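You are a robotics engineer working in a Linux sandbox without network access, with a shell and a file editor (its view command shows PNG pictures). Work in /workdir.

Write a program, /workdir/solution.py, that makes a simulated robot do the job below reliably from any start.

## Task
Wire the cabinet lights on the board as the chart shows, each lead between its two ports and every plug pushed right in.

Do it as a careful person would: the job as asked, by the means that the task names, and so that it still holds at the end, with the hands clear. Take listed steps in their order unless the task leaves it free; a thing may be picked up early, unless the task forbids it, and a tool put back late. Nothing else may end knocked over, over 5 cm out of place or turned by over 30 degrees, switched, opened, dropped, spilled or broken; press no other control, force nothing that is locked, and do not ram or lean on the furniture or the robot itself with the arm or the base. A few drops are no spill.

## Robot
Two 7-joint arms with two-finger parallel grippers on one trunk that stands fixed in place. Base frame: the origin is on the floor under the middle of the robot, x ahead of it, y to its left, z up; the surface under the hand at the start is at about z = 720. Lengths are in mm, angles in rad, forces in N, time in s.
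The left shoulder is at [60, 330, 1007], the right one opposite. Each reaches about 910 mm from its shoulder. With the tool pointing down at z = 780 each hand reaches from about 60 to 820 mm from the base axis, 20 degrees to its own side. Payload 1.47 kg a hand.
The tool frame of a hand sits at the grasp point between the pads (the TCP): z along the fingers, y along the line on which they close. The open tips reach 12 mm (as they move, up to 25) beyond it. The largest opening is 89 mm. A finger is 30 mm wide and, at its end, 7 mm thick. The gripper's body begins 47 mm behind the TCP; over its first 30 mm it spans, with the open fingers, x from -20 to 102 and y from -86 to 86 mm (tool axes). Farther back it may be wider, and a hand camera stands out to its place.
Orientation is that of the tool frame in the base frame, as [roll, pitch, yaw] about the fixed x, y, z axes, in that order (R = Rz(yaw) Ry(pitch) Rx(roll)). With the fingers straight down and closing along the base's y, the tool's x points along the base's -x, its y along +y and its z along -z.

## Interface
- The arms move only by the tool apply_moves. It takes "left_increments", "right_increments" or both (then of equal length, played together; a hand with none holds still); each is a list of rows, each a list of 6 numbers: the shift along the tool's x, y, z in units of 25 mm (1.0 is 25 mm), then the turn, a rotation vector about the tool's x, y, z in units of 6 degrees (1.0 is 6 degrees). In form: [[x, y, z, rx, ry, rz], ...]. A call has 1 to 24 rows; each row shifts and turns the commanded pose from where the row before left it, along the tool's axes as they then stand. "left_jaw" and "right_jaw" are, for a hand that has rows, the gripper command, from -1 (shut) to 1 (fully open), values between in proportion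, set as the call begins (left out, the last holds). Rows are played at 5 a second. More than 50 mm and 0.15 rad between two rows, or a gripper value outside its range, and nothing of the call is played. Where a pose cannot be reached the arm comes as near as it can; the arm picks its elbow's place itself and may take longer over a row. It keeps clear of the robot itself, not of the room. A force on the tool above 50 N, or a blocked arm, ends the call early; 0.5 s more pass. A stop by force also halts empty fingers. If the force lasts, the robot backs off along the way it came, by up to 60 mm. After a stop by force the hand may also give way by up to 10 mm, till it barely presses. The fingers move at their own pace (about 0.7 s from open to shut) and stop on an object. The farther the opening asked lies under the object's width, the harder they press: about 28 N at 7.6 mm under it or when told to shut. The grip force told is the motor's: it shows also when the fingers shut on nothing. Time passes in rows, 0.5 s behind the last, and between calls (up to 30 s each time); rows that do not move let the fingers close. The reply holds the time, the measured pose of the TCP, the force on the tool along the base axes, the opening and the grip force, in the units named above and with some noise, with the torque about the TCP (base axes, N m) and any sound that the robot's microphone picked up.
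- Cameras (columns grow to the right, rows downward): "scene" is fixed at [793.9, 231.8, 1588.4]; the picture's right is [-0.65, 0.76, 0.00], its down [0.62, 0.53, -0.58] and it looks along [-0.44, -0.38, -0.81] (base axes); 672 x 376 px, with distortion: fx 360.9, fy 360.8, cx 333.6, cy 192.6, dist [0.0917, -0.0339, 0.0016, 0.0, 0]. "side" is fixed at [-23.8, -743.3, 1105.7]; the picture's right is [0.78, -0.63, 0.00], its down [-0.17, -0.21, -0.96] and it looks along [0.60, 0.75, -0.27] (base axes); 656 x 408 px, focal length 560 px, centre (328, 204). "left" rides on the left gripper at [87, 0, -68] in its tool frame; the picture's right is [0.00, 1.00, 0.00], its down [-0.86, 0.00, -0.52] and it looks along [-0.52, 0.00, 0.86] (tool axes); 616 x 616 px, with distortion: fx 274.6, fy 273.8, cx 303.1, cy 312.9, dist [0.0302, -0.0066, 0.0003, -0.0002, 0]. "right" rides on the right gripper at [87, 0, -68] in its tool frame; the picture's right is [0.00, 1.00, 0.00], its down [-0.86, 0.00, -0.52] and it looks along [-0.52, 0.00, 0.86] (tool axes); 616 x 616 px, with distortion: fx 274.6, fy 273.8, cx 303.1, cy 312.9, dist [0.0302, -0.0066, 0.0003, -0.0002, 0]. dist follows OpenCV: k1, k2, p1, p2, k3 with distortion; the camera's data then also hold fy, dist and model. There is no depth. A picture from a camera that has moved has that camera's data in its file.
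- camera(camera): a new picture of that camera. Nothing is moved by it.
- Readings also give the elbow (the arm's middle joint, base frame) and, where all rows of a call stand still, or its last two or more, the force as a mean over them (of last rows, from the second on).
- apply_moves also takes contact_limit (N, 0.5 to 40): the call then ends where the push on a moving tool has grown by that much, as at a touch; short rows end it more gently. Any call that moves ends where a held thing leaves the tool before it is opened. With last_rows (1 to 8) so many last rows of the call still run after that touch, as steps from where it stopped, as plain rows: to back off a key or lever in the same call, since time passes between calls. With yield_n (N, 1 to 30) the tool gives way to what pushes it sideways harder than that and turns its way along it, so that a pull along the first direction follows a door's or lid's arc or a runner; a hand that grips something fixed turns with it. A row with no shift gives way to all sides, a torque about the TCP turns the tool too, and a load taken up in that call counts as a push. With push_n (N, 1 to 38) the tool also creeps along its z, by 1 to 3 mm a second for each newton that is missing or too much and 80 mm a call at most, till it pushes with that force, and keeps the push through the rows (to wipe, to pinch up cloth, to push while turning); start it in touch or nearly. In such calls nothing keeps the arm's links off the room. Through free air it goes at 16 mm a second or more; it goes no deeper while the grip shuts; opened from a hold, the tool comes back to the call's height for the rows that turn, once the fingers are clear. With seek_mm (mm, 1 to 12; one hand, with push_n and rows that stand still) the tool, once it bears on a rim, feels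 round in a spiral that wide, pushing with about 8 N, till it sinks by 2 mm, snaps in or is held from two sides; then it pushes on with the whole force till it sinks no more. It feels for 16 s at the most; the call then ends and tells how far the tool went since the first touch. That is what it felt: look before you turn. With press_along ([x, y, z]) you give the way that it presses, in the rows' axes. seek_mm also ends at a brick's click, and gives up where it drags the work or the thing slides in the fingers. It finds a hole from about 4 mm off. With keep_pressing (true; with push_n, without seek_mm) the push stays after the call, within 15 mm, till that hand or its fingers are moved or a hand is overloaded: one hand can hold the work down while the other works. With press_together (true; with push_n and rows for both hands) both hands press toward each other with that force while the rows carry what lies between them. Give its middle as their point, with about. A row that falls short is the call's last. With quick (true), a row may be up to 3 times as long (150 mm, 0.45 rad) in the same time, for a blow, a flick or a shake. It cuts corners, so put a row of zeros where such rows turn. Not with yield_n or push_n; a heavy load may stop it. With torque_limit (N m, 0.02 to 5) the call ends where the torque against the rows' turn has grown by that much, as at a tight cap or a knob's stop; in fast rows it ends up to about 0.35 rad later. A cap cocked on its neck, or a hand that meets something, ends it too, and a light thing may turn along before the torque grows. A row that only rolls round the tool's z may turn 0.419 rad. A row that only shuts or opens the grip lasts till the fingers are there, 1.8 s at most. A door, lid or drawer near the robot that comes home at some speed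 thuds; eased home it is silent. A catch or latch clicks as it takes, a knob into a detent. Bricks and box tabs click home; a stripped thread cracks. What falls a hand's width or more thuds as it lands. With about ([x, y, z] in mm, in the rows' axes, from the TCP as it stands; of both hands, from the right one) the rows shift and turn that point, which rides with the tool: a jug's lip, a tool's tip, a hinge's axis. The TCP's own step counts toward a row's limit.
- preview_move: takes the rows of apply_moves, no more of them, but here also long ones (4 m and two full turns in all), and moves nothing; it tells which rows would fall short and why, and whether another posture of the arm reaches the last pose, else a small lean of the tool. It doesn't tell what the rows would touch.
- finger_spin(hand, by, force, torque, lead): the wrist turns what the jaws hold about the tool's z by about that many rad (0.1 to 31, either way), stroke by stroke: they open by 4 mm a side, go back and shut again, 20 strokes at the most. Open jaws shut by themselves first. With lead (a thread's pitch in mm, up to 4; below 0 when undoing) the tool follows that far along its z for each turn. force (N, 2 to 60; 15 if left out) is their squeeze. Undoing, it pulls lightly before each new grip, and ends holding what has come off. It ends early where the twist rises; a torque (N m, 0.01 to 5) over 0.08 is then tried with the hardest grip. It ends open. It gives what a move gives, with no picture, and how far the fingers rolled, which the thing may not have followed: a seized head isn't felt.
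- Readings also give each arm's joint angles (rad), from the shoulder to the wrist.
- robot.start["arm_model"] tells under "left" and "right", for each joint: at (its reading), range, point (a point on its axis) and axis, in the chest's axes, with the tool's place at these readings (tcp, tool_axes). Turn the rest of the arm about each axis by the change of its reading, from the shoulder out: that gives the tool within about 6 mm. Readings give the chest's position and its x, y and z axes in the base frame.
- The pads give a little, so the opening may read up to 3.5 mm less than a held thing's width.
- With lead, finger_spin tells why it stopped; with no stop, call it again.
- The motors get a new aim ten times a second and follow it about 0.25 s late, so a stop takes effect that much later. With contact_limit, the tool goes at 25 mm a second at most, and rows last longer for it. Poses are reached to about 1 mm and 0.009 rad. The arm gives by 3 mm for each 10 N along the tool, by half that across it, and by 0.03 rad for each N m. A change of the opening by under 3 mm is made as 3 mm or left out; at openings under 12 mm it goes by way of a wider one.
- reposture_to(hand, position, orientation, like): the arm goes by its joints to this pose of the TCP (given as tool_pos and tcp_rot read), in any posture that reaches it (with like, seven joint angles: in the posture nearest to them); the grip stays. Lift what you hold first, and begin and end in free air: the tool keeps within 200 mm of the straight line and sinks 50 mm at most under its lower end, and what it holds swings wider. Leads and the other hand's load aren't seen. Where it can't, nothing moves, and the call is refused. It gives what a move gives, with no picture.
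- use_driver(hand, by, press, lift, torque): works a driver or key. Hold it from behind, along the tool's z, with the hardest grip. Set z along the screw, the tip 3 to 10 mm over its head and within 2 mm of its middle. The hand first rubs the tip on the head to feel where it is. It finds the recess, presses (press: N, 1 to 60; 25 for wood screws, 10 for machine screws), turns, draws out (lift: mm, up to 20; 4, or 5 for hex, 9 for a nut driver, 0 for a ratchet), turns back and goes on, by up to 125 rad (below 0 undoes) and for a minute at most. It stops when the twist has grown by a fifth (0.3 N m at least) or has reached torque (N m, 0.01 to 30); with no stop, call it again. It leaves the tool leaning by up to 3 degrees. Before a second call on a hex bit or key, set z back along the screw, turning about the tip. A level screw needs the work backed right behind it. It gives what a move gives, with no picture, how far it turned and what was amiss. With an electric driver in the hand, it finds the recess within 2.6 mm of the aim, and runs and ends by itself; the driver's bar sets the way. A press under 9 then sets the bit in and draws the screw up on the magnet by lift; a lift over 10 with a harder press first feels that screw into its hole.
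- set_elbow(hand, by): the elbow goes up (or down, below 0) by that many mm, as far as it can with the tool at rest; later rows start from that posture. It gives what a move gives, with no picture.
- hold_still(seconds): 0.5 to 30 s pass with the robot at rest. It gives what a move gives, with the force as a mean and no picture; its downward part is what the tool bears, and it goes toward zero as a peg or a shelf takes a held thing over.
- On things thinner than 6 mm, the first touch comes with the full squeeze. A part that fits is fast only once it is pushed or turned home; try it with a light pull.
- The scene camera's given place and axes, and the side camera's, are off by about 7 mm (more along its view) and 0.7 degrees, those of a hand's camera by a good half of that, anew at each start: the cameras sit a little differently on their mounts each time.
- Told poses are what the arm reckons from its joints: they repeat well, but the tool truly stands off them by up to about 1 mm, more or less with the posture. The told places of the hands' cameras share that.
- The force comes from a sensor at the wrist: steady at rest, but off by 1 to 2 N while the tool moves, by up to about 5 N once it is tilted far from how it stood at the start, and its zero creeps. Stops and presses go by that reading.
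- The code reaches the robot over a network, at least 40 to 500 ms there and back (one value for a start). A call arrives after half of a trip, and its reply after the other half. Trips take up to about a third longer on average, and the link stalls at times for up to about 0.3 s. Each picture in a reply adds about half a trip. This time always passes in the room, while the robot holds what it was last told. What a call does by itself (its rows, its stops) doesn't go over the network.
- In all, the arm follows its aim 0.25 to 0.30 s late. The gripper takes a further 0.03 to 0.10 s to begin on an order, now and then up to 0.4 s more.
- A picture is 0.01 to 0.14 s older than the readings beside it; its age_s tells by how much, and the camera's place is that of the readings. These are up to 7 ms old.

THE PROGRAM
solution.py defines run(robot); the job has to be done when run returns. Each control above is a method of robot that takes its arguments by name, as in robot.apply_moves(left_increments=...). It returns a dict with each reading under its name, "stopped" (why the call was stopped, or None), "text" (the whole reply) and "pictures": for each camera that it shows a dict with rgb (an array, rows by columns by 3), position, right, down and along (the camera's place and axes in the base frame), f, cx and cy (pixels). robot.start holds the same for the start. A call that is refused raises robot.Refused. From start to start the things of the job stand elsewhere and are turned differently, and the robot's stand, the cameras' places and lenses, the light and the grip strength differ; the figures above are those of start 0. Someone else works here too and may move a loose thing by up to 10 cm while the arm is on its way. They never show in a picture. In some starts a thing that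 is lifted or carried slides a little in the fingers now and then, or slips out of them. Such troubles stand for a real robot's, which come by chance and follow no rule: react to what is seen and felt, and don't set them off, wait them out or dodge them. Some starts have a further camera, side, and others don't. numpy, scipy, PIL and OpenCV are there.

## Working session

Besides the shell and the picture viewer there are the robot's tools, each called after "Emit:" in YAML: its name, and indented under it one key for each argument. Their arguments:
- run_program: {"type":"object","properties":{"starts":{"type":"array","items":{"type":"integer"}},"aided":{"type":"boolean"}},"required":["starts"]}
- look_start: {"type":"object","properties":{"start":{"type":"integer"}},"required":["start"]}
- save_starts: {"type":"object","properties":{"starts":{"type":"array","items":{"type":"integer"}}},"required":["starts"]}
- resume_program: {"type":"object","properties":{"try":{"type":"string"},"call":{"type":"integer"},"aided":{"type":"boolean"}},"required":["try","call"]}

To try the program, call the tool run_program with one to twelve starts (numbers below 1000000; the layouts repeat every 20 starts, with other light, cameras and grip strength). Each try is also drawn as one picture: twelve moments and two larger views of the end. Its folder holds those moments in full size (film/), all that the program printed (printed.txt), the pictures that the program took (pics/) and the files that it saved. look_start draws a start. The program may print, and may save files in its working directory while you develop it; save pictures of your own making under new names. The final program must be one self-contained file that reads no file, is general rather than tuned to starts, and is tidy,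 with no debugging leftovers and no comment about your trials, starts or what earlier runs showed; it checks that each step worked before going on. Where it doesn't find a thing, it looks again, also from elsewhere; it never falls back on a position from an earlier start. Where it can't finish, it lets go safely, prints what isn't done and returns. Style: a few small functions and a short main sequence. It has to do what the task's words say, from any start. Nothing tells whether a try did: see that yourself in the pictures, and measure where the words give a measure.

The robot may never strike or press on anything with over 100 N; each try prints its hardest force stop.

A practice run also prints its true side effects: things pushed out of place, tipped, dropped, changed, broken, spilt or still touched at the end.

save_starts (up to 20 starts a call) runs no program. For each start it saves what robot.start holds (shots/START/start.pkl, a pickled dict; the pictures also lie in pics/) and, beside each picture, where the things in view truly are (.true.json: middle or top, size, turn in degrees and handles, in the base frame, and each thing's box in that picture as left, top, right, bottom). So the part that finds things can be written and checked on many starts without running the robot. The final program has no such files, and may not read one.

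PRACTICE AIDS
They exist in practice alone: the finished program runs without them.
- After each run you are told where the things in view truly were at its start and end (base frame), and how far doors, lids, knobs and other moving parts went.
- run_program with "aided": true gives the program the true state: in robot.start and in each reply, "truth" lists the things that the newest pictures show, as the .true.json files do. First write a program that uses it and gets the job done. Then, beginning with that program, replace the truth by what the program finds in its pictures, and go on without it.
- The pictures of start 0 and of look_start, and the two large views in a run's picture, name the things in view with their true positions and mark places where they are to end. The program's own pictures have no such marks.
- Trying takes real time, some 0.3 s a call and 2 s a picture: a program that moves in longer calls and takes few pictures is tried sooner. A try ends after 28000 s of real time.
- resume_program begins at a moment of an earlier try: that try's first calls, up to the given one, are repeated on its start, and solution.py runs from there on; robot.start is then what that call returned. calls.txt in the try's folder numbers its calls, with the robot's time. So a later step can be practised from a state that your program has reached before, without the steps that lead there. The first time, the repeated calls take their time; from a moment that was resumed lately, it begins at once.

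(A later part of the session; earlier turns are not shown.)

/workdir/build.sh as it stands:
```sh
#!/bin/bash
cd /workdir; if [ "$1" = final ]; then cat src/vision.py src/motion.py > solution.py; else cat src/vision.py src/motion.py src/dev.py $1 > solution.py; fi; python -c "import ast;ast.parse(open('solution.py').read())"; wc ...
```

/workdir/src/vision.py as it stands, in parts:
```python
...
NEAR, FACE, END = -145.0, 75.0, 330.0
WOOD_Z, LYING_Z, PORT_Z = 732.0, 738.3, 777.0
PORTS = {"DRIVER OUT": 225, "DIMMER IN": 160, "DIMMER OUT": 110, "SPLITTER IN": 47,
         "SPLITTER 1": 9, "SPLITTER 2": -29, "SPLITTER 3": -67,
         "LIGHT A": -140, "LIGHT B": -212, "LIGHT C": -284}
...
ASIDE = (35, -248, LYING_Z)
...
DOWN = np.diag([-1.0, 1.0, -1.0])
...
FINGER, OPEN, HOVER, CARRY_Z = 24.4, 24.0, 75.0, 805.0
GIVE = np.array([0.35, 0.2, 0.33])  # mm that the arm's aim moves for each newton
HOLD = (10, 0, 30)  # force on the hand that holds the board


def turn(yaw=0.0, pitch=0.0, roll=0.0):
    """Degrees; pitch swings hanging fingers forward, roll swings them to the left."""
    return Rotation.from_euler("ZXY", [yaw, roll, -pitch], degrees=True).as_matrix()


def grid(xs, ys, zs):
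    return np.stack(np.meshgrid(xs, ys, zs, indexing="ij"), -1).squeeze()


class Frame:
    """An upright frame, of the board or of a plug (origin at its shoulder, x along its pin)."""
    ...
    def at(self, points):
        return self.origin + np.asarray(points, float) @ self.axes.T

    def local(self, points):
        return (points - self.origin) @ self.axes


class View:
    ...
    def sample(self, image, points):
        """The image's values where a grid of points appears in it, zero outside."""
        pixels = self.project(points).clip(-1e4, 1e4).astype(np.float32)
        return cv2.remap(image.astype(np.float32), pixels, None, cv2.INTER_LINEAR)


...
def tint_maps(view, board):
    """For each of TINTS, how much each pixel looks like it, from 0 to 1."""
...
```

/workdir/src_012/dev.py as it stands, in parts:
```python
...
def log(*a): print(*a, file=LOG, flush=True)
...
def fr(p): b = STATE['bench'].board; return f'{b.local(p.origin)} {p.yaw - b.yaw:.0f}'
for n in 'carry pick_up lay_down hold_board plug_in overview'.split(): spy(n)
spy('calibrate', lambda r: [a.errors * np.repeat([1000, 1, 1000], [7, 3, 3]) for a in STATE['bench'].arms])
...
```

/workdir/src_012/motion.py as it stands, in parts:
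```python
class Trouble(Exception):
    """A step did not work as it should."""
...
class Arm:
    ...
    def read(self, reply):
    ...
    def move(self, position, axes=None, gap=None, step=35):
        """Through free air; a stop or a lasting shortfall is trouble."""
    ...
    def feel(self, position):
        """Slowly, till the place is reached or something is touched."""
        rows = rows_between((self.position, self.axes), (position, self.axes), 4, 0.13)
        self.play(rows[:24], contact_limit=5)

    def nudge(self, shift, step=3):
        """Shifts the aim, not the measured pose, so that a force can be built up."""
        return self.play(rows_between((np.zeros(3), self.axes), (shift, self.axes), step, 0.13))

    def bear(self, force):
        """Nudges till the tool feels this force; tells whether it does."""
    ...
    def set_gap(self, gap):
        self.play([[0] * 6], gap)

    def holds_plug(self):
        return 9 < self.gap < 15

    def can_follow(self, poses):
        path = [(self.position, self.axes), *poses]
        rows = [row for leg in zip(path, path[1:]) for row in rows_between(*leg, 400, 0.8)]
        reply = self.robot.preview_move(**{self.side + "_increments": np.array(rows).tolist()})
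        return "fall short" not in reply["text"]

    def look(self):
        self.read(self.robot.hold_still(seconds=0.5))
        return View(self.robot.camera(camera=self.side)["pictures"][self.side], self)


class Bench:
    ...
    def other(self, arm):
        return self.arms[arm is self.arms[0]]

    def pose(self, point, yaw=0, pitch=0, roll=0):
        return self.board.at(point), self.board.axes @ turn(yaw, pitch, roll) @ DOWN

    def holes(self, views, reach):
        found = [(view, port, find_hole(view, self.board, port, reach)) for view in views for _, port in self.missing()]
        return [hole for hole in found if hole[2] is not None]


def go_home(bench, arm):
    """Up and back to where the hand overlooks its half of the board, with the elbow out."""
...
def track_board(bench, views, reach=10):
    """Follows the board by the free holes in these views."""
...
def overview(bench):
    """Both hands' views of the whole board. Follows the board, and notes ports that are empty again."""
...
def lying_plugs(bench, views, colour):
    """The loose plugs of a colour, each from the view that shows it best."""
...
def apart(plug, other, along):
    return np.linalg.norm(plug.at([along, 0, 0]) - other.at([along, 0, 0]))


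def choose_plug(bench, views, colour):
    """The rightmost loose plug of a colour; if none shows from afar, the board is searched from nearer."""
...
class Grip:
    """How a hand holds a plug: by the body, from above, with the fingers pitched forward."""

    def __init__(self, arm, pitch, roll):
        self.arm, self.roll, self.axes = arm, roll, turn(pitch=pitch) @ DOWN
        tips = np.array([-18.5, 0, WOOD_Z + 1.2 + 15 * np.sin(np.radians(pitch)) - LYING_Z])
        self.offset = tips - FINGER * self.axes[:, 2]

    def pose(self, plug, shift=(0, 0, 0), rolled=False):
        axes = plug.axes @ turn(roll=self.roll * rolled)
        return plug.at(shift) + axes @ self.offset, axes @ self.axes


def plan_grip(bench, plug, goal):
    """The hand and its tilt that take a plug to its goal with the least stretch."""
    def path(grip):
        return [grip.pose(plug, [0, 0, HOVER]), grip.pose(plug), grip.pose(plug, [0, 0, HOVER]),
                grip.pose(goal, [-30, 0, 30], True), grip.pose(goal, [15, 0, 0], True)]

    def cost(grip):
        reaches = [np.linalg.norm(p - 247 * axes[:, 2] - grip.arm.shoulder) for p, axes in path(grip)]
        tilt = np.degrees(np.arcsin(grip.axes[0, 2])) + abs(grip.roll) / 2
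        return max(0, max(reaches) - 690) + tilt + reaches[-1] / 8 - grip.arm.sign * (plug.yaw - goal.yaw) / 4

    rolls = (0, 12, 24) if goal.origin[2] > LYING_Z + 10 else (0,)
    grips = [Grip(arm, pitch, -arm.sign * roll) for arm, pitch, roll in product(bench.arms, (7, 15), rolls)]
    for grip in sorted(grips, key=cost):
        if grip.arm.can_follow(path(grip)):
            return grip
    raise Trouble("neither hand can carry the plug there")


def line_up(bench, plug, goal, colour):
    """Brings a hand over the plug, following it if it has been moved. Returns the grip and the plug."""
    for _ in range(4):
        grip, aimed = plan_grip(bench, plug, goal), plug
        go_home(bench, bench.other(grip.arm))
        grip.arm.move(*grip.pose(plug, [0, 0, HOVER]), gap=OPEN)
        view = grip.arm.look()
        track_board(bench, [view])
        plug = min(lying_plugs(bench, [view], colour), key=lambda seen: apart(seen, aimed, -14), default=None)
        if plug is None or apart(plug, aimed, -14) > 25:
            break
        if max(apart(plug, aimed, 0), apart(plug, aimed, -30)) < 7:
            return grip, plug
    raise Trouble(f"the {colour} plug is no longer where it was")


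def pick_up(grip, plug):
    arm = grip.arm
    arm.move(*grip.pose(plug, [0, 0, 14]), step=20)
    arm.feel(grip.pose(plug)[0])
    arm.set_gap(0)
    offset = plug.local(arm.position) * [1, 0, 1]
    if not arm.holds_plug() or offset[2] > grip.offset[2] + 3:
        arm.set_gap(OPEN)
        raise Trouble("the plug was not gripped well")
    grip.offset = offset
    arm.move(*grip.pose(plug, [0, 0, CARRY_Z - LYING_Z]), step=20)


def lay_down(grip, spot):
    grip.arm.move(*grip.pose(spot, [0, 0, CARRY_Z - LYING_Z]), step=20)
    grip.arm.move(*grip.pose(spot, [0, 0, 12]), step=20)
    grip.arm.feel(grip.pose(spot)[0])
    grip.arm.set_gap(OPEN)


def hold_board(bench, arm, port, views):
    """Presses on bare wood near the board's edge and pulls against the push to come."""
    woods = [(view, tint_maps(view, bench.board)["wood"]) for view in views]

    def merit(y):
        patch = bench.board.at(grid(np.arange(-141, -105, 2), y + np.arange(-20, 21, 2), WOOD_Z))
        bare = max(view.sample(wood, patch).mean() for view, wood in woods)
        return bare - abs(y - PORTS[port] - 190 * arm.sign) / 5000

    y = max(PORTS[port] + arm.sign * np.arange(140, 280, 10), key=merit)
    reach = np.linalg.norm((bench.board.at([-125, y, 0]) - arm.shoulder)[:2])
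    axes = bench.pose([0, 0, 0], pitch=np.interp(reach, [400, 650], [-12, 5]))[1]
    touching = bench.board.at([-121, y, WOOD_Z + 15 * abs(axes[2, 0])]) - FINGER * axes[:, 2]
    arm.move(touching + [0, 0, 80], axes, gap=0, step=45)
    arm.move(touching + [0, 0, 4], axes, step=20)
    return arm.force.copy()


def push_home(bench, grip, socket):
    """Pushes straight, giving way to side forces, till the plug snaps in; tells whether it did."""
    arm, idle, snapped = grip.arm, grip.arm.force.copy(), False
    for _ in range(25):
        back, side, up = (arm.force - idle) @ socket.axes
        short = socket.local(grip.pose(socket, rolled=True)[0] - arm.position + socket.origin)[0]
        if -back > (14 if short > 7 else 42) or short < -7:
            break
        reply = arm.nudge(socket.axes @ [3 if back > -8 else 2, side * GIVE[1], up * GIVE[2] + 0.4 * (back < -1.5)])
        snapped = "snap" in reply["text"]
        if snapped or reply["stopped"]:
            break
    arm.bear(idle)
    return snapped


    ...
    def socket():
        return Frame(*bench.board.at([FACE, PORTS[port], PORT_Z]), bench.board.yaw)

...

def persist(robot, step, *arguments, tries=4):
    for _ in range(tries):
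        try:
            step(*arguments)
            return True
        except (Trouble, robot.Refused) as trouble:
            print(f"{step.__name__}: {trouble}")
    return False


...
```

```bash
cd /workdir && python - <<'E'
import re
s=open('src/motion.py').read(); v=open('src/vision.py').read()
def sub(a,b):
    global s
    assert s.count(a)==1,a
    s=s.replace(a,b)

# grips: by the body or by the neck
sub('''    """How a hand holds a plug: by the body, from above, with the fingers pitched forward."""

    def __init__(self, arm, pitch, roll):
        self.arm, self.roll, self.axes = arm, roll, turn(pitch=pitch) @ DOWN
        tips = np.array([-18.5, 0, WOOD_Z + 1.2 + 15 * np.sin(np.radians(pitch)) - LYING_Z])
        self.offset = tips - FINGER * self.axes[:, 2]
''','''    """How a hand holds a plug: from above, with the fingers pitched forward and their tips at a place on it."""

    def __init__(self, arm, pitch, roll, tips):
        self.arm, self.roll, self.axes = arm, roll, turn(pitch=pitch) @ DOWN
        self.offset = tips - FINGER * self.axes[:, 2] + [0, 0, 15 * np.sin(np.radians(pitch))]
''')
sub('''        return plug.at(shift) + axes @ self.offset, axes @ self.axes
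''','''        return plug.at(shift) + axes @ self.offset, axes @ self.axes

    def short_of(self, socket):
        """How far the hand still has to go to seat the plug."""
        return (self.pose(socket, rolled=True)[0] - self.arm.position) @ socket.axes[:, 0]
''')
sub('''    rolls = (0, 12, 24) if goal.origin[2] > LYING_Z + 10 else (0,)
    grips = [Grip(arm, pitch, -arm.sign * roll) for arm, pitch, roll in product(bench.arms, (7, 15), rolls)]
''','''    _, y, z = bench.board.local(goal.origin)
    arms = [arm for arm in bench.arms if HOLD_APART[0] - y * arm.sign <= HOLD_END]
    rolls = (0, 12, 24) if z > LYING_Z + 10 else (0,)
    grips = [Grip(arm, pitch, -arm.sign * roll, BY_BODY) for arm, pitch, roll in product(arms, (7, 15), rolls)]
''')
sub('''    for _ in range(4):
        grip, aimed = plan_grip(bench, plug, goal), plug
        go_home(bench, bench.other(grip.arm))
        grip.arm.move(*grip.pose(plug, [0, 0, HOVER]), gap=OPEN)
        view = grip.arm.look()
        track_board(bench, [view])
        plug = min(lying_plugs(bench, [view], colour), key=lambda seen: apart(seen, aimed, -14), default=None)
        if plug is None or apart(plug, aimed, -14) > 25:
            break
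        if max(apart(plug, aimed, 0), apart(plug, aimed, -30)) < 7:
            return grip, plug
''','''    for back, side in ((0, 0), (-20, 0), (0, 15), (0, -15)):
        grip, aimed = plan_grip(bench, plug, goal), plug
        go_home(bench, bench.other(grip.arm))
        grip.arm.move(*grip.pose(plug, [back, side, HOVER]), gap=OPEN)
        view = grip.arm.look()
        track_board(bench, [view])
        near = [seen for seen in lying_plugs(bench, [view], colour) if apart(seen, aimed, -14) < 25]
        plug = min(near, key=lambda seen: apart(seen, aimed, -14), default=aimed)
        if near and max(apart(plug, aimed, 0), apart(plug, aimed, -30)) < 7:
            return grip, plug
''')
sub('''    arm.move(*grip.pose(plug, [0, 0, 14]), step=20)
''','''    arm.move(*grip.pose(plug, [0, 0, 14]), step=20)
''')
a=s.index('def lay_down'); b=s.index('def persist')
s=s[:a]+'''def lay_down(grip, spot):
    grip.arm.move(*grip.pose(spot, [0, 0, CARRY_Z - LYING_Z]), step=20)
    grip.arm.move(*grip.pose(spot, [0, 0, 12]), step=20)
    grip.arm.feel(grip.pose(spot)[0])
    grip.arm.set_gap(OPEN)


def barest_first(board, views, spots, xs):
    """Orders spots (x, y) by the bare wood that shows around them; of equally bare ones the earlier leads."""
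    woods = [(view, tint_maps(view, board)["wood"]) for view in views]
    patch = grid(np.arange(*xs, 2), np.arange(-20, 21, 2), WOOD_Z)
    bare = [max(view.sample(wood, board.at(patch + [x, y, 0])).mean() for view, wood in woods) for x, y in spots]
    return [spots[k] for k in np.argsort(np.linspace(0, 0.03, len(spots)) - bare)]


def put_back(bench, grip, views, plug, goal):
    """Lays a held plug on bare wood between its goal and where it lay, to be taken anew."""
    ys = np.linspace(*bench.board.local(np.array([goal.origin, plug.origin]))[:, 1], 8)
    places = barest_first(bench.board, views, [(x, y) for y in ys for x in (35, 15, -5)], (-44, 12))
    spots = (Frame(*bench.board.at([x, y, LYING_Z]), bench.board.yaw) for x, y in places)
    grip.arm.move(np.r_[grip.arm.position[:2], CARRY_Z + grip.offset[2]], step=20)
    lay_down(grip, next((spot for spot in spots if grip.arm.can_follow([grip.pose(spot)])), plug))


def hold_board(bench, arm, port, views):
    """Presses on bare wood near the board's edge and pulls against the push to come."""
    spots = [(-121, y) for y in PORTS[port] + arm.sign * HOLD_APART if abs(y) <= HOLD_END]
    x, y = barest_first(bench.board, views, spots, (-20, 16))[0]
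    reach = np.linalg.norm((bench.board.at([x, y, 0]) - arm.shoulder)[:2])
    axes = bench.pose([0, 0, 0], pitch=np.interp(reach, [400, 650], [-12, 5]))[1]
    touching = bench.board.at([x, y, WOOD_Z + 15 * abs(axes[2, 0])]) - FINGER * axes[:, 2]
    arm.move(touching + [0, 0, 80], axes, gap=0, step=45)
    arm.move(touching + [0, 0, 4], axes, step=20)
    if not arm.bear(arm.force + bench.board.axes @ HOLD) or abs(arm.position[2] - touching[2]) > 7:
        raise Trouble("the board could not be held")


def push_home(grip, socket):
    """Pushes straight, giving way to side forces, till the plug snaps in; tells whether it did."""
    arm, idle, snapped = grip.arm, grip.arm.force.copy(), False
    for _ in range(35):
        back, side, up = (arm.force - idle) @ socket.axes
        if -back > (14 if grip.short_of(socket) > 7 else 32) or grip.short_of(socket) < -2.5:
            break
        ahead = 0.5 if np.hypot(side, up) > 4 else 3 if back > -8 else 2
        reply = arm.nudge(socket.axes @ [ahead, side * GIVE[1], up * GIVE[2] + 0.4 * (back < -1.5)])
        snapped = "snap" in reply["text"]
        if snapped or reply["stopped"]:
            break
    arm.bear(idle)
    return snapped


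def regrip(grip, socket):
    """Takes a new grip on a plug that sticks halfway in its socket."""
    grip.arm.set_gap(OPEN)
    grip.arm.move(*grip.pose(socket, [-5, 0, 0], True), step=10)
    grip.arm.set_gap(0)


def seat(grip, socket):
    """Pushes the plug in, from behind if it slides in the fingers. Draws it out again if it does not snap."""
    arm, behind = grip.arm, Grip(grip.arm, 0, grip.roll, BY_NECK)
    arm.move(*grip.pose(socket, [-11, 0, 0], True))
    if arm.holds_plug() and push_home(grip, socket):
        return
    if arm.holds_plug() and grip.short_of(socket) < 5 and arm.can_follow([behind.pose(socket, rolled=True)]):
        regrip(behind, socket)
        if push_home(behind, socket):
            return
        regrip(grip, socket)
    arm.nudge(socket.axes @ [-30, 0, 0])
    raise Trouble("the plug did not snap in")


def plug_in(bench, grip, port, views):
    arm, holder = grip.arm, bench.other(grip.arm)
    arm.move(*grip.pose(bench.goal(port), [-32, 0, CARRY_Z - PORT_Z], True), step=20)
    arm.move(*grip.pose(bench.goal(port), [-20, 0, 0], True), step=15)
    try:
        hold_board(bench, holder, port, views)
        track_board(bench, [arm.look()])
        seat(grip, bench.goal(port))
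        arm.set_gap(OPEN)
    finally:
        holder.nudge(bench.board.axes @ [14, 0, 24])


def carry(bench, colour, port):
    """Takes the next loose plug of a colour to its port, or aside if the port is None."""
    views = overview(bench)
    grip, plug = line_up(bench, choose_plug(bench, views, colour), bench.goal(port), colour)
    try:
        pick_up(grip, plug)
        if port is None:
            lay_down(grip, bench.goal(port))
        else:
            plug_in(bench, grip, port, views)
        bench.done.add(port)
    except Trouble:
        if grip.arm.holds_plug():
            put_back(bench, grip, views, plug, bench.goal(port))
        raise
    finally:
        if grip.arm.gap < OPEN - 3:
            grip.arm.set_gap(OPEN)


'''+s[b:]
sub('''    def holes(self, views, reach):''','''    def goal(self, port):
        """The frame of a plug that is seated in a port, or that waits aside."""
        return Frame(*self.board.at([FACE, PORTS[port], PORT_Z] if port else ASIDE), self.board.yaw)

    def holes(self, views, reach):''')
v=v.replace('''HOLD = (10, 0, 30)  # force on the hand that holds the board
''','''BY_BODY, BY_NECK = (-18.5, 0, -5.1), (-44, 0, -11)  # where the fingertips go, in a plug's frame

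# The hand that holds the board: the force on it, its distances from the port (best first), its farthest place.
HOLD, HOLD_APART, HOLD_END = (10, 0, 30), np.array([190, 180, 200, 170, 210, 160, 220, 150, 230, 140, 250, 270]), 305
''')
s=s.replace("HOLD_APART[0] - y","HOLD_APART.min() - y")
open('src/motion.py','w').write(s); open('src/vision.py','w').write(v)
E
./build.sh; grep -n "HOLD" src/*.py | cut -c1-170
```

```text
694 solution.py
src/motion.py:260:    arms = [arm for arm in bench.arms if HOLD_APART.min() - y * arm.sign <= HOLD_END]
src/motion.py:323:    spots = [(-121, y) for y in PORTS[port] + arm.sign * HOLD_APART if abs(y) <= HOLD_END]
src/motion.py:330:    if not arm.bear(arm.force + bench.board.axes @ HOLD) or abs(arm.position[2] - touching[2]) > 7:
src/vision.py:42:HOLD, HOLD_APART, HOLD_END = (10, 0, 30), np.array([190, 180, 200, 170, 210, 160, 220, 150, 230, 140, 250, 270]), 305
```

```bash
cd /workdir && sed -i "s/for n in 'carry pick_up lay_down hold_board plug_in overview'.split()/for n in 'carry pick_up lay_down hold_board plug_in overview put_back regrip'.split()/" src/dev.py && cat > src/faults.py <<'E'

# ---- injected faults ----
FAULTS = {'LIGHT B': ['miss'], 'LIGHT A': ['miss'], 'SPLITTER 3': ['drop'], 'SPLITTER 2': ['weak'], 'SPLITTER 1': ['weak', 'miss'][:1],
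          'SPLITTER IN': ['drop'], 'DIMMER OUT': ['miss'], 'DIMMER IN': ['stuck'], 'DRIVER OUT': ['weak']}
_plug_in, _seat, _push_home = plug_in, seat, push_home
def plug_in(bench, grip, port, views):
    STATE['fault'] = FAULTS[port].pop(0) if FAULTS.get(port) else ''
    log('FAULT', STATE['fault'])
    if STATE['fault'] == 'drop':
        grip.arm.move(*grip.pose(bench.goal(port), [-45, 0, CARRY_Z - PORT_Z], True), step=20)
        grip.arm.set_gap(OPEN); raise Trouble('dropped')
    _plug_in(bench, grip, port, views)
def seat(grip, socket):
    _seat(grip, Frame(*socket.at([0, 5.5, 0]), socket.yaw) if STATE['fault'] == 'miss' else socket)
def push_home(grip, socket):
    if STATE['fault'] in ('weak', 'stuck'):
        arm, idle = grip.arm, grip.arm.force.copy()
        for _ in range(10):
            if (idle - arm.force) @ socket.axes[:, 0] > 4.5 and grip.short_of(socket) < 7: break
            if 'snap' in arm.nudge(socket.axes @ [1.5, 0, 0])['text']: return True
        arm.bear(idle); grip.short_of = lambda s: min(4, Grip.short_of(grip, s))
        if STATE['fault'] == 'weak': STATE['fault'] = ''
        return False
    return _push_home(grip, socket)
E
./build.sh src/faults.py
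```

```text
718 solution.py
```

Emit:
run_program:
  starts: [131,200,210]
  aided: true

```text
start 131: the program ran to its end; ended at 1248 s after 1020 calls; force stops 9, the hardest at 331 N; side effects: none; picture: runs/017_start131/film.png
truly, at the start (base frame, mm): red lead middle [597.0, 363.0, 735.0]; red plug middle [669.0, 398.0, 738.0], turned -89.0 degrees; red plug middle [670.0, 328.0, 738.0], turned -89.0 degrees; yellow lead middle [598.0, 253.0, 735.0]; yellow plug middle [670.0, 288.0, 738.0], turned -89.0 degrees; yellow plug middle [671.0, 218.0, 738.0], turned -89.0 degrees; blue lead middle [570.0, -138.0, 735.0]; blue plug middle [675.0, -62.0, 738.0], turned -89.0 degrees; blue plug middle [677.0, -212.0, 738.0], turned -89.0 degrees; green lead middle [584.0, 22.0, 735.0]; green plug middle [673.0, 68.0, 738.0], turned -89.0 degrees; green plug middle [674.0, -22.0, 738.0], turned -89.0 degrees; black lead middle [600.0, 142.0, 735.0]; black plug middle [672.0, 178.0, 738.0], turned -89.0 degrees; black plug middle [673.0, 108.0, 738.0], turned -89.0 degrees; lighting board middle [646.0, 93.0, 767.0], turned -89.0 degrees
truly, at the end (base frame, mm): red lead middle [632.0, 285.0, 769.0]; red plug middle [704.0, 319.0, 777.0], turned -89.0 degrees; red plug middle [705.0, 254.0, 777.0], turned -89.0 degrees; yellow lead middle [633.0, 171.0, 768.0]; yellow plug middle [705.0, 204.0, 777.0], turned -90.0 degrees; yellow plug middle [705.0, 141.0, 777.0], turned -89.0 degrees; blue lead middle [622.0, -68.0, 746.0]; blue plug middle [701.0, 90.0, 738.0], turned -55.0 degrees; blue plug middle [712.0, -190.0, 777.0], turned -90.0 degrees; green lead middle [631.0, -42.0, 746.0]; green plug middle [703.0, 72.0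, 738.0], turned -50.0 degrees; green plug middle [711.0, -118.0, 777.0], turned -90.0 degrees; black lead middle [637.0, -12.0, 768.0]; black plug middle [708.0, 27.0, 776.0], turned -90.0 degrees; black plug middle [709.0, -46.0, 777.0], turned -89.0 degrees; lighting board middle [646.0, 93.0, 767.0], turned -89.0 degrees
carry: the plug did not snap in
carry: the plug did not snap in
carry: dropped
carry: the plug did not snap in
carry: no loose green plug is in sight
carry: no loose green plug is in sight
carry: no loose green plug is in sight
carry: the plug did not snap in
carry: the plug was not gripped well
carry: stopped in row 4 (left hand): the force on the tool passed its limit at 76 N (the readings are from after the stop); the commanded pose is now the measured one
carry: the plug was not gripped well
carry: dropped
carry: the plug did not snap in
carry: the plug did not snap in
carry: stopped in row 4 (left hand): the force on the tool passed its limit at 163 N (the readings are from after the stop); the commanded pose is now the measured one
carry: stopped in row 3 (left hand): the force on the tool passed its limit at 331 N (the readings are from after the stop); the commanded pose is now the measured one
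carry: stopped in row 4 (left hand): the force on the tool passed its limit at 158 N (the readings are from after the stop); the commanded pose is now the measured one
carry: stopped in row 4 (left hand): the force on the tool passed its limit at 325 N (the readings are from after the stop); the commanded pose is now the measured one
carry: stopped in row 1 (left hand): the force on the tool passed its limit at 57 N (the readings are from after the stop); the commanded pose is now the measured one
carry: stopped in row 4 (left hand): the force on the tool passed its limit at 276 N (the readings are from after the stop); the commanded pose is now the measured one
carry: stopped in row 4 (left hand): the force on the tool passed its limit at 116 N (the readings are from after the stop); the commanded pose is now the measured one
carry: stopped in row 4 (left hand): the force on the tool passed its limit at 251 N (the readings are from after the stop); the commanded pose is now the measured one
Not done: green in SPLITTER 2, blue in SPLITTER 1

start 200: the program ran to its end; ended at 1754 s after 1224 calls; force stops 0; side effects: none; picture: runs/017_start200/film.png
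truly, at the start (base frame, mm): red lead middle [420.0, 201.0, 735.0]; red plug middle [492.0, 237.0, 738.0], turned -89.0 degrees; red plug middle [493.0, 167.0, 738.0], turned -89.0 degrees; yellow lead middle [422.0, 91.0, 735.0]; yellow plug middle [494.0, 127.0, 738.0], turned -89.0 degrees; yellow plug middle [495.0, 57.0, 738.0], turned -89.0 degrees; blue lead middle [396.0, -300.0, 735.0]; blue plug middle [501.0, -223.0, 738.0], turned -89.0 degrees; blue plug middle [503.0, -373.0, 738.0], turned -89.0 degrees; green lead middle [410.0, -140.0, 735.0]; green plug middle [498.0, -93.0, 738.0], turned -89.0 degrees; green plug middle [500.0, -183.0, 738.0], turned -89.0 degrees; black lead middle [424.0, -19.0, 735.0]; black plug middle [496.0, 17.0, 738.0], turned -89.0 degrees; black plug middle [497.0, -53.0, 738.0], turned -89.0 degrees; lighting board middle [470.0, -69.0, 767.0], turned -89.0 degrees
truly, at the end (base frame, mm): red lead middle [454.0, 123.0, 771.0]; red plug middle [526.0, 157.0, 777.0], turned -88.0 degrees; red plug middle [527.0, 92.0, 777.0], turned -89.0 degrees; yellow lead middle [456.0, 9.0, 768.0]; yellow plug middle [527.0, 42.0, 777.0], turned -90.0 degrees; yellow plug middle [529.0, -21.0, 777.0], turned -89.0 degrees; blue lead middle [451.0, -218.0, 746.0]; blue plug middle [525.0, -67.0, 766.0], turned -71.0 degrees; blue plug middle [536.0, -351.0, 777.0], turned -90.0 degrees; green lead middle [462.0, -192.0, 745.0]; green plug middle [533.0, -97.0, 761.0], turned -89.0 degrees; green plug middle [534.0, -279.0, 776.0], turned -90.0 degrees; black lead middle [461.0, -173.0, 768.0]; black plug middle [532.0, -135.0, 777.0], turned -89.0 degrees; black plug middle [533.0, -208.0, 777.0], turned -89.0 degrees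; lighting board middle [469.0, -69.0, 767.0], turned -89.0 degrees
carry: the plug did not snap in
carry: the plug did not snap in
carry: dropped
carry: the plug did not snap in
carry: no loose green plug is in sight
carry: no loose green plug is in sight
carry: no loose green plug is in sight
carry: the plug did not snap in
carry: no loose blue plug is in sight
carry: no loose blue plug is in sight
carry: no loose blue plug is in sight
carry: dropped
carry: the plug did not snap in
carry: the plug did not snap in
carry: no loose green plug is in sight
carry: no loose green plug is in sight
carry: no loose green plug is in sight
carry: no loose green plug is in sight
carry: no loose blue plug is in sight
carry: no loose blue plug is in sight
carry: no loose blue plug is in sight
carry: no loose blue plug is in sight
Not done: green in SPLITTER 2, blue in SPLITTER 1

start 210: the program ran to its end; ended at 1068 s after 1026 calls; force stops 3, the hardest at 74 N; side effects: none; picture: runs/017_start210/film.png
truly, at the start (base frame, mm): red lead middle [407.0, 162.0, 735.0]; red plug middle [482.0, 193.0, 738.0], turned -94.0 degrees; red plug middle [477.0, 123.0, 738.0], turned -93.0 degrees; yellow lead middle [400.0, 53.0, 735.0]; yellow plug middle [475.0, 83.0, 738.0], turned -94.0 degrees; yellow plug middle [470.0, 13.0, 738.0], turned -93.0 degrees; blue lead middle [343.0, -335.0, 735.0]; blue plug middle [453.0, -267.0, 738.0], turned -94.0 degrees; blue plug middle [444.0, -416.0, 738.0], turned -94.0 degrees; green lead middle [369.0, -176.0, 735.0]; green plug middle [461.0, -137.0, 738.0], turned -94.0 degrees; green plug middle [456.0, -227.0, 738.0], turned -94.0 degrees; black lead middle [394.0, -57.0, 735.0]; black plug middle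 [468.0, -27.0, 738.0], turned -94.0 degrees; black plug middle [464.0, -97.0, 738.0], turned -93.0 degrees; lighting board middle [436.0, -110.0, 767.0], turned -94.0 degrees
truly, at the end (base frame, mm): red lead middle [442.0, 16.0, 736.0]; red plug middle [501.0, 41.0, 765.0], turned -80.0 degrees; red plug middle [500.0, 45.0, 738.0], turned -40.0 degrees; yellow lead middle [428.0, -31.0, 769.0]; yellow plug middle [502.0, -4.0, 777.0], turned -94.0 degrees; yellow plug middle [498.0, -67.0, 777.0], turned -93.0 degrees; blue lead middle [410.0, -247.0, 764.0]; blue plug middle [496.0, -106.0, 777.0], turned -92.0 degrees; blue plug middle [478.0, -397.0, 777.0], turned -95.0 degrees; green lead middle [395.0, -250.0, 746.0]; green plug middle [465.0, -145.0, 738.0], turned -59.0 degrees; green plug middle [483.0, -326.0, 777.0], turned -94.0 degrees; black lead middle [403.0, -229.0, 751.0]; black plug middle [455.0, -167.0, 738.0], turned -68.0 degrees; black plug middle [487.0, -254.0, 777.0], turned -93.0 degrees; lighting board middle [435.0, -110.0, 767.0], turned -94.0 degrees
carry: the plug did not snap in
carry: the plug did not snap in
carry: dropped
carry: the plug was not gripped well
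carry: the plug was not gripped well
carry: the plug was not gripped well
carry: the plug was not gripped well
carry: the plug was not gripped well
carry: the plug was not gripped well
carry: the plug was not gripped well
carry: dropped
carry: the plug did not snap in
carry: the plug did not snap in
carry: the plug was not gripped well
carry: stopped in row 4 (left hand): the force on the tool passed its limit at 66 N (the readings are from after the stop); the commanded pose is now the measured one
carry: stopped in row 1 (left hand): the force on the tool passed its limit at 74 N (the readings are from after the stop); the commanded pose is now the measured one
carry: stopped in row 1 (left hand): the force on the tool passed its limit at 66 N (the readings are from after the stop); the commanded pose is now the measured one
carry: the plug was not gripped well
carry: the plug was not gripped well
carry: the plug was not gripped well
carry: the plug was not gripped well
carry: the plug was not gripped well
carry: the plug was not gripped well
carry: the plug was not gripped well
carry: the plug was not gripped well
carry: the red plug is no longer where it was
carry: the red plug is no longer where it was
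carry: the red plug is no longer where it was
carry: the red plug is no longer where it was
Not done: black in SPLITTER 3, green in SPLITTER 2, red in DRIVER OUT
```

```bash
cd /workdir && python summ.py runs/017_start131 runs/017_start200 runs/017_start210 | sed -E 's/stopped in row ([0-9]) \((left|right) hand\): the force on the tool /[\1]/g; s/ Trouble//g; s/; the c}/}/g; s/\(the readings[^}]*//g; s/changed by as much as was asked/touch/g; s/!! line_up[^!]*no longer[^)]*\)/NOTSEEN/' | cut -c1-210 | uniq -c | cut -c5-
```

```text
  1 == runs/017_start131
  1 blue LIGHT C: R7/0 at [41.2 -305.] -0 push ok Fx-22 Fy-3 Fz-6
  1 blue: R7/0 at [41.5 -154.6] 0
  1 green LIGHT B: R7/0 at [41.5 -114.8] 1 push FAIL Fx-17 Fy-4 Fz3 !! plug_in('the plug did not snap in')
  1 green LIGHT B: R7/0 at [34.3 -212.3] -3 push ok Fx-17 Fy-4 Fz-5
  1 black LIGHT A: L7/-24 at [40.8 14.9] 2 push FAIL Fx-17 Fy4 Fz-2 !! plug_in('the plug did not snap in')
  1 black LIGHT A: R7/0 at [35.6 -140.4] -10 push ok Fx-20 Fy4 Fz-5
  1 black SPLITTER 3: L7/-12 at [14.2 14.5] 55 {#376 heard: thud}
  1 black SPLITTER 3: L7/-12 at [43. -60.6] 20 push ok Fx-17 Fy-4 Fz-5
  1 green SPLITTER 2: L7/0 at [41.2 -22.3] 34 push FAIL Fx-24 Fy-2 Fz-3 !! plug_in('the plug did not snap in')
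  3 green SPLITTER 2: !! choose_plug('no loose green plug is in sight')
  1 blue SPLITTER 1: R15/24 at [35.1 -250.5] -15 push FAIL Fx0 Fy-1 Fz-0 !! plug_in('the plug did not snap in')
  1 blue SPLITTER 1: L7/0 at [66.6 4.] 33 {#620 [3]touch} !! pick_up('the plug was not gripped well')
  1 blue SPLITTER 1: L7/0 at [67.1 3.7] 34 {#633 [4]passed its limit at 76 N } !! pick_up('[4]passed its limit at 76 N 
  1 blue SPLITTER 1: L7/0 at [67. 3.4] 34 {#645 [2]touch} !! pick_up('the plug was not gripped well')
  1 yellow SPLITTER IN: L7/0 at [41.7 125.] 0
  1 yellow SPLITTER IN: L7/0 at [48.4 36.3] -13 push ok Fx-11 Fy-2 Fz-5
  1 yellow DIMMER OUT: L7/0 at [37.1 189.6] 40 push FAIL Fx-14 Fy-1 Fz3 !! plug_in('the plug did not snap in')
  1 yellow DIMMER OUT: L7/0 at [36.4 111.2] 5 push ok Fx-15 Fy-3 Fz-6
  1 red DIMMER IN: L7/0 at [41.8 234.8] -0 !! plug_in('the plug did not snap in')
  1 red DIMMER IN: L7/0 at [36.2 158.5] -7 push ok Fx-10 Fy-3 Fz-6
  1 red DRIVER OUT: L7/0 at [42.2 304.8] 40 push ok Fx-22 Fy-1 Fz-3
  1 green SPLITTER 2: L7/0 at [67. -12.3] 41 {#935 [4]passed its limit at 163 N (the reading} !! pick_up('[4]passed its limit at 163 N (the reading
  1 green SPLITTER 2: L7/0 at [67.2 -12.1] 41 {#946 [3]passed its limit at 331 N (the reading} !! pick_up('[3]passed its limit at 331 N (the reading
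  1 green SPLITTER 2: L7/0 at [67. -12.7] 40 {#957 [4]passed its limit at 158 N (the reading} !! pick_up('[4]passed its limit at 158 N (the reading
  1 green SPLITTER 2: L7/0 at [67.1 -12.5] 40 {#968 [4]passed its limit at 325 N (the reading} !! pick_up('[4]passed its limit at 325 N (the reading
  1 blue SPLITTER 1: L7/0 at [66.8 3.3] 35 {#981 [1]passed its limit at 57 N } !! pick_up('[1]passed its limit at 57 N 
  1 blue SPLITTER 1: L7/0 at [67. 3.3] 34 {#992 [4]passed its limit at 276 N (the reading} !! pick_up('[4]passed its limit at 276 N (the reading
  1 blue SPLITTER 1: L7/0 at [66.7 3.2] 34 {#1003 [4]passed its limit at 116 N (the reading} !! pick_up('[4]passed its limit at 116 N (the reading
  1 blue SPLITTER 1: L7/0 at [66.8 3.5] 35 {#1014 [4]passed its limit at 251 N (the reading} !! pick_up('[4]passed its limit at 251 N (the reading
  1 elbow x 163 |y| 560 z 1019
  1 == runs/017_start200
  1 blue LIGHT C: R7/0 at [41.2 -304.9] 0 push ok Fx-13 Fy1 Fz-6
  1 blue: R7/0 at [41.7 -154.4] 0
  1 green LIGHT B: R7/0 at [41.6 -114.8] 1 push FAIL Fx-17 Fy-2 Fz3 !! plug_in('the plug did not snap in')
  1 green LIGHT B: R7/0 at [34.8 -213.3] -2 push ok Fx-18 Fy3 Fz-6
  1 black LIGHT A: R7/0 at [40.5 15.1] 2 push FAIL Fx-17 Fy-2 Fz2 !! plug_in('the plug did not snap in')
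  1 black LIGHT A: R7/0 at [36.2 -140.7] -11 push ok Fx-22 Fy4 Fz-5
  1 black SPLITTER 3: L7/0 at [12.6 20.7] 57
  1 black SPLITTER 3: R7/0 at [40.5 -54.2] 23 push ok Fx-13 Fy2 Fz-4
  1 green SPLITTER 2: L7/0 at [41.9 -22.] 34 push FAIL Fx-23 Fy1 Fz-6 !! plug_in('the plug did not snap in')
  3 green SPLITTER 2: !! choose_plug('no loose green plug is in sight')
  1 blue SPLITTER 1: R7/0 at [35.1 -250.3] -14 push FAIL Fx-35 Fy-2 Fz-4 !! plug_in('the plug did not snap in')
  3 blue SPLITTER 1: !! choose_plug('no loose blue plug is in sight')
  1 yellow SPLITTER IN: L7/0 at [42.1 125.1] 0
  1 yellow SPLITTER IN: R7/0 at [50.6 39.7] -10 push ok Fx-13 Fy3 Fz-5
  1 yellow DIMMER OUT: L7/0 at [37.4 188.9] 40 push FAIL Fx-16 Fy1 Fz3 !! plug_in('the plug did not snap in')
  1 yellow DIMMER OUT: L7/0 at [35.3 111.5] 7 push ok Fx-10 Fy-3 Fz-4
  1 red DIMMER IN: L7/0 at [42. 235.2] 1 !! plug_in('the plug did not snap in') {#896 [3]touch}
  1 red DIMMER IN: L7/0 at [35.7 159.] -6 push ok Fx-10 Fy-3 Fz-3
  1 red DRIVER OUT: L7/0 at [41.1 304.4] 40 push ok Fx-17 Fy-3 Fz-3
  4 green SPLITTER 2: !! choose_plug('no loose green plug is in sight')
  4 blue SPLITTER 1: !! choose_plug('no loose blue plug is in sight')
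  1 elbow x 34 |y| 582 z 1131
  1 == runs/017_start210
  1 blue LIGHT C: R7/0 at [41.2 -305.] 0 push ok Fx-18 Fy3 Fz-6
  1 blue: R7/0 at [41.5 -154.3] 0
  1 green LIGHT B: R7/0 at [41.3 -114.9] 0 push FAIL Fx-15 Fy1 Fz2 !! plug_in('the plug did not snap in')
  1 green LIGHT B: R7/0 at [36.1 -212.7] -4 push ok Fx-19 Fy2 Fz-4
  1 black LIGHT A: R7/0 at [40.6 15.] 2 push FAIL Fx-16 Fy1 Fz3 !! plug_in('the plug did not snap in')
  1 black LIGHT A: R7/0 at [36.2 -140.1] -11 push ok Fx-20 Fy3 Fz-8
  1 black SPLITTER 3: L7/0 at [13.4 21.4] 56 {#378 heard: thud}
  1 black SPLITTER 3: R7/0 R7/0 at [36.7 -49.2] 24 {#394 [3]touch; the } !! pick_up('the plug was not gripped well')
  1 black SPLITTER 3: R7/0 at [36.4 -49.4] 23 {#408 [4]touch; the } !! pick_up('the plug was not gripped well')
  1 black SPLITTER 3: R7/0 at [35.3 -48.8] 24 {#422 [4]touch; the } !! pick_up('the plug was not gripped well')
  1 green SPLITTER 2: R7/0 at [41.3 -22.8] 37 {#436 [3]touch; the } !! pick_up('the plug was not gripped well')
  1 green SPLITTER 2: R7/0 at [41.3 -22.8] 37 {#450 [3]touch; the } !! pick_up('the plug was not gripped well')
  1 green SPLITTER 2: R7/0 at [41.2 -22.8] 37 {#464 [3]touch; the } !! pick_up('the plug was not gripped well')
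  1 green SPLITTER 2: R7/0 at [41.1 -23.] 37 {#478 [3]touch; the } !! pick_up('the plug was not gripped well')
  1 blue SPLITTER 1: R7/0 at [35. -251.1] -15 push ok Fx-13 Fy1 Fz-3
  1 yellow SPLITTER IN: R7/0 at [41.6 125.1] 1 {#546 heard: thud}
  1 yellow SPLITTER IN: R7/0 at [50.3 39.] -12 push ok Fx-16 Fy2 Fz-3
  1 yellow DIMMER OUT: L7/0 at [38.1 190.7] 41 push FAIL Fx-16 Fy2 Fz2 !! plug_in('the plug did not snap in') {#627 [4]touch}
  1 yellow DIMMER OUT: L7/0 at [34.9 112.3] 6 push ok Fx-15 Fy-2 Fz-4
  1 red DIMMER IN: L7/0 at [41.9 235.2] 0 !! plug_in('the plug did not snap in')
  1 red DIMMER IN: L7/0 at [43.4 305.4] 41 push ok Fx-11 Fy-2 Fz-5
  1 red DRIVER OUT: L7/0 L7/0 at [62.6 165.2] 31 {#779 [4]touch} !! pick_up('the plug was not gripped well')
  1 red DRIVER OUT: L7/0 at [64.8 168.5] 51 {#792 [4]passed its limit at 66 N } !! pick_up('[4]passed its limit at 66 N 
  1 red DRIVER OUT: L7/0 at [64.5 168.7] 52 {#804 [1]passed its limit at 74 N } !! pick_up('[1]passed its limit at 74 N 
  1 red DRIVER OUT: L7/0 at [64.4 168.8] 53 {#816 heard: pop [1]passed its limit at 66 N (t} !! pick_up('[1]passed its limit at 66 N 
  1 black SPLITTER 3: R7/0 at [35.4 -48.7] 25 {#832 [4]touch; the } !! pick_up('the plug was not gripped well')
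  1 black SPLITTER 3: R7/0 at [34.6 -47.9] 26 {#846 [4]touch; the } !! pick_up('the plug was not gripped well')
  1 black SPLITTER 3: R7/0 at [34.4 -48.8] 25 {#860 [4]touch; the } !! pick_up('the plug was not gripped well')
  1 black SPLITTER 3: R7/0 at [35.1 -49.2] 25 {#874 [4]touch; the } !! pick_up('the plug was not gripped well')
  1 green SPLITTER 2: R7/0 at [43.7 -25.7] 35 {#888 [3]touch; the } !! pick_up('the plug was not gripped well')
  1 green SPLITTER 2: R7/0 at [43.5 -25.8] 35 {#902 [3]touch; the } !! pick_up('the plug was not gripped well')
  1 green SPLITTER 2: R7/0 at [43.6 -25.8] 35 {#916 [3]touch; the } !! pick_up('the plug was not gripped well')
  1 green SPLITTER 2: R7/0 at [43.5 -25.7] 35 {#930 [3]touch; the } !! pick_up('the plug was not gripped well')
  4 red DRIVER OUT: L7/0 L7/0 L7/0 L7/0 NOTSEEN
  1 elbow x -17 |y| 590 z 1148
```

```bash
cd /workdir && f(){ grep -E "^#($2) " runs/$1/log.txt | sed -E 's/  +/ /g; s/\[ /[/g; s/g ([0-9.]+) \[[^]]*\] \[[^]]*\]/g \1/' | cut -c1-150; }; f 017_start131 "61[89]|62[0-2]|63[2-5]|945|946|947|979|98[0-3]"; echo; f 017_start210 "79[1-3]|80[2-6]|81[4-8]"; grep -n "^#97[0-9] shot" runs/017_start131/log.txt | cut -c1-30; grep  "^#39[0-3] shot" runs/017_start210/log.txt | cut -c1-30;  grep  "^#80[0-3] shot" runs/017_start210/log.txt | cut -c1-30
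```

```text
#618 shot 96 l board [646.5 92.8 -0.4] 0.85 [([645.0, 93.0], 1.0)] red(26,305,738;-1,90) red(26,235,738;0,90) yel(26,195,738;-1,90) yel(26,125,738;0,9
#619 747s app l [47.7 -8.3 772.8] F [-4.4 -0.9 2.2] g 23.6
#620 748s app l [47.9 -7.9 772.3] F [-3.5 1. 1.8] g 23.6 stopped in row 3 (left hand): the force on the tool changed by as much as was asked; the comm
#621 750s app l [49.2 -7.7 773.3] F [-0.4 -0.6 -0.2] g 0.0
#622 751s app l [48.2 -7.2 773.6] F [-4.7 1.3 1.6] g 23.2
#632 shot 99 l board [645.7 93.1 -0.4] 0.88 [([645.0, 93.0], 1.0)] red(28,304,738;-1,90) red(28,234,738;0,90) yel(27,194,738;0,90) yel(27,124,738;0,90
#633 766s app l [46.7 -10.3 782.8] F [-0.2 -0.3 -0.2] g 24.0 stopped in row 4 (left hand): the force on the tool passed its limit at 76 N (the reading
#634 768s app l [46.4 -11.1 880.4] F [-0.4 -0.9 -0.3] g 24.0
#635 771s rep l [-39.9 230.2 949.4] F [-0.5 -0.6 -0.1] g 24.0
#945 shot 137 l board [645. 93.8 -0.4] 0.68 [([645.0, 93.0], 1.0)] red(61,225,777;0,90) red(61,160,777;0,90) yel(60,110,777;-1,91) yel(60,47,777;0,91)
#946 1153s app l [52.3 -30. 789.7] F [-1. -1.3 1.1] g 24.0 stopped in row 3 (left hand): the force on the tool passed its limit at 331 N (the readings
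#947 1155s app l [53.4 -29.3 879.2] F [-0.2 -0.6 -0.2] g 23.6
#979 1196s app l [52.3 -13. 789.1] F [-5.8 0.6 20.2] g 24.0
#980 1197s app l [52.2 -13.2 789. ] F [-8.4 0.4 38.6] g 24.0
#981 1198s app l [52. -12.9 788.9] F [-6.3 2.8 5.5] g 23.2 stopped in row 1 (left hand): the force on the tool passed its limit at 57 N (the readings 
#982 1200s app l [53.2 -14. 879.1] F [-0.3 -0.6 0. ] g 23.6
#983 1202s rep l [-40.2 229.4 950. ] F [-0.4 -0.3 -0.2] g 23.6

#791 shot 115 l board [433.1 -109.8 0.1] -3.58 [([435.0, -110.0], -3.0)] red(62,159,777;1,89) red(57,159,738;52,90) yel(62,110,777;-0,91) yel(62,47,77
#792 839s app l [51.9 151.4 803. ] F [-3.4 1.3 4.7] g 27.3 stopped in row 4 (left hand): the force on the tool passed its limit at 66 N (the readings 
#793 840s app l [51.1 152. 880. ] F [0.3 -0.6 0.3] g 27.3
#802 shot 118 l board [433.1 -109.8 0.1] -3.58 [([435.0, -110.0], -4.0)] red(61,160,776;1,93) red(57,159,738;54,90) yel(62,110,777;-0,91) yel(62,47,77
#803 851s app l [50.6 150.5 789.4] F [-15.7 12.1 36.9] g 24.8
#804 852s app l [48.8 150.5 790. ] F [-4.8 3.1 8.1] g 21.6 stopped in row 1 (left hand): the force on the tool passed its limit at 74 N (the readings 
#805 853s app l [50.3 151.7 878.1] F [0. -0.8 0.5] g 23.9
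#806 855s rep l [-40.6 229.4 949.8] F [0. -0.6 0.6] g 23.9
#814 shot 121 l board [433.1 -109.8 0.1] -3.58 [([435.0, -110.0], -4.0)] red(60,159,775;1,94) red(57,159,738;54,90) yel(62,110,777;-0,91) yel(62,47,77
#815 864s app l [52.9 149.3 789.5] F [-16.3 5.3 35. ] g 23.1
#816 865s app l [52.7 149. 789.2] F [-5.3 1.8 4.8] g 24.4 heard: pop stopped in row 1 (left hand): the force on the tool passed its limit at 66 N (the
#817 866s app l [54.8 148.5 879.5] F [0.2 -0.7 0.4] g 23.9
#818 868s rep l [-40.7 230.3 950.5] F [0.1 -0.6 0.2] g 23.9
1253:#972 shot 144 l board [64
1254:#974 shot 145 r board [64
1262:#978 shot 146 l board [64
#392 shot 63 r board [ 433.8 -
#802 shot 118 l board [ 433.1 
```

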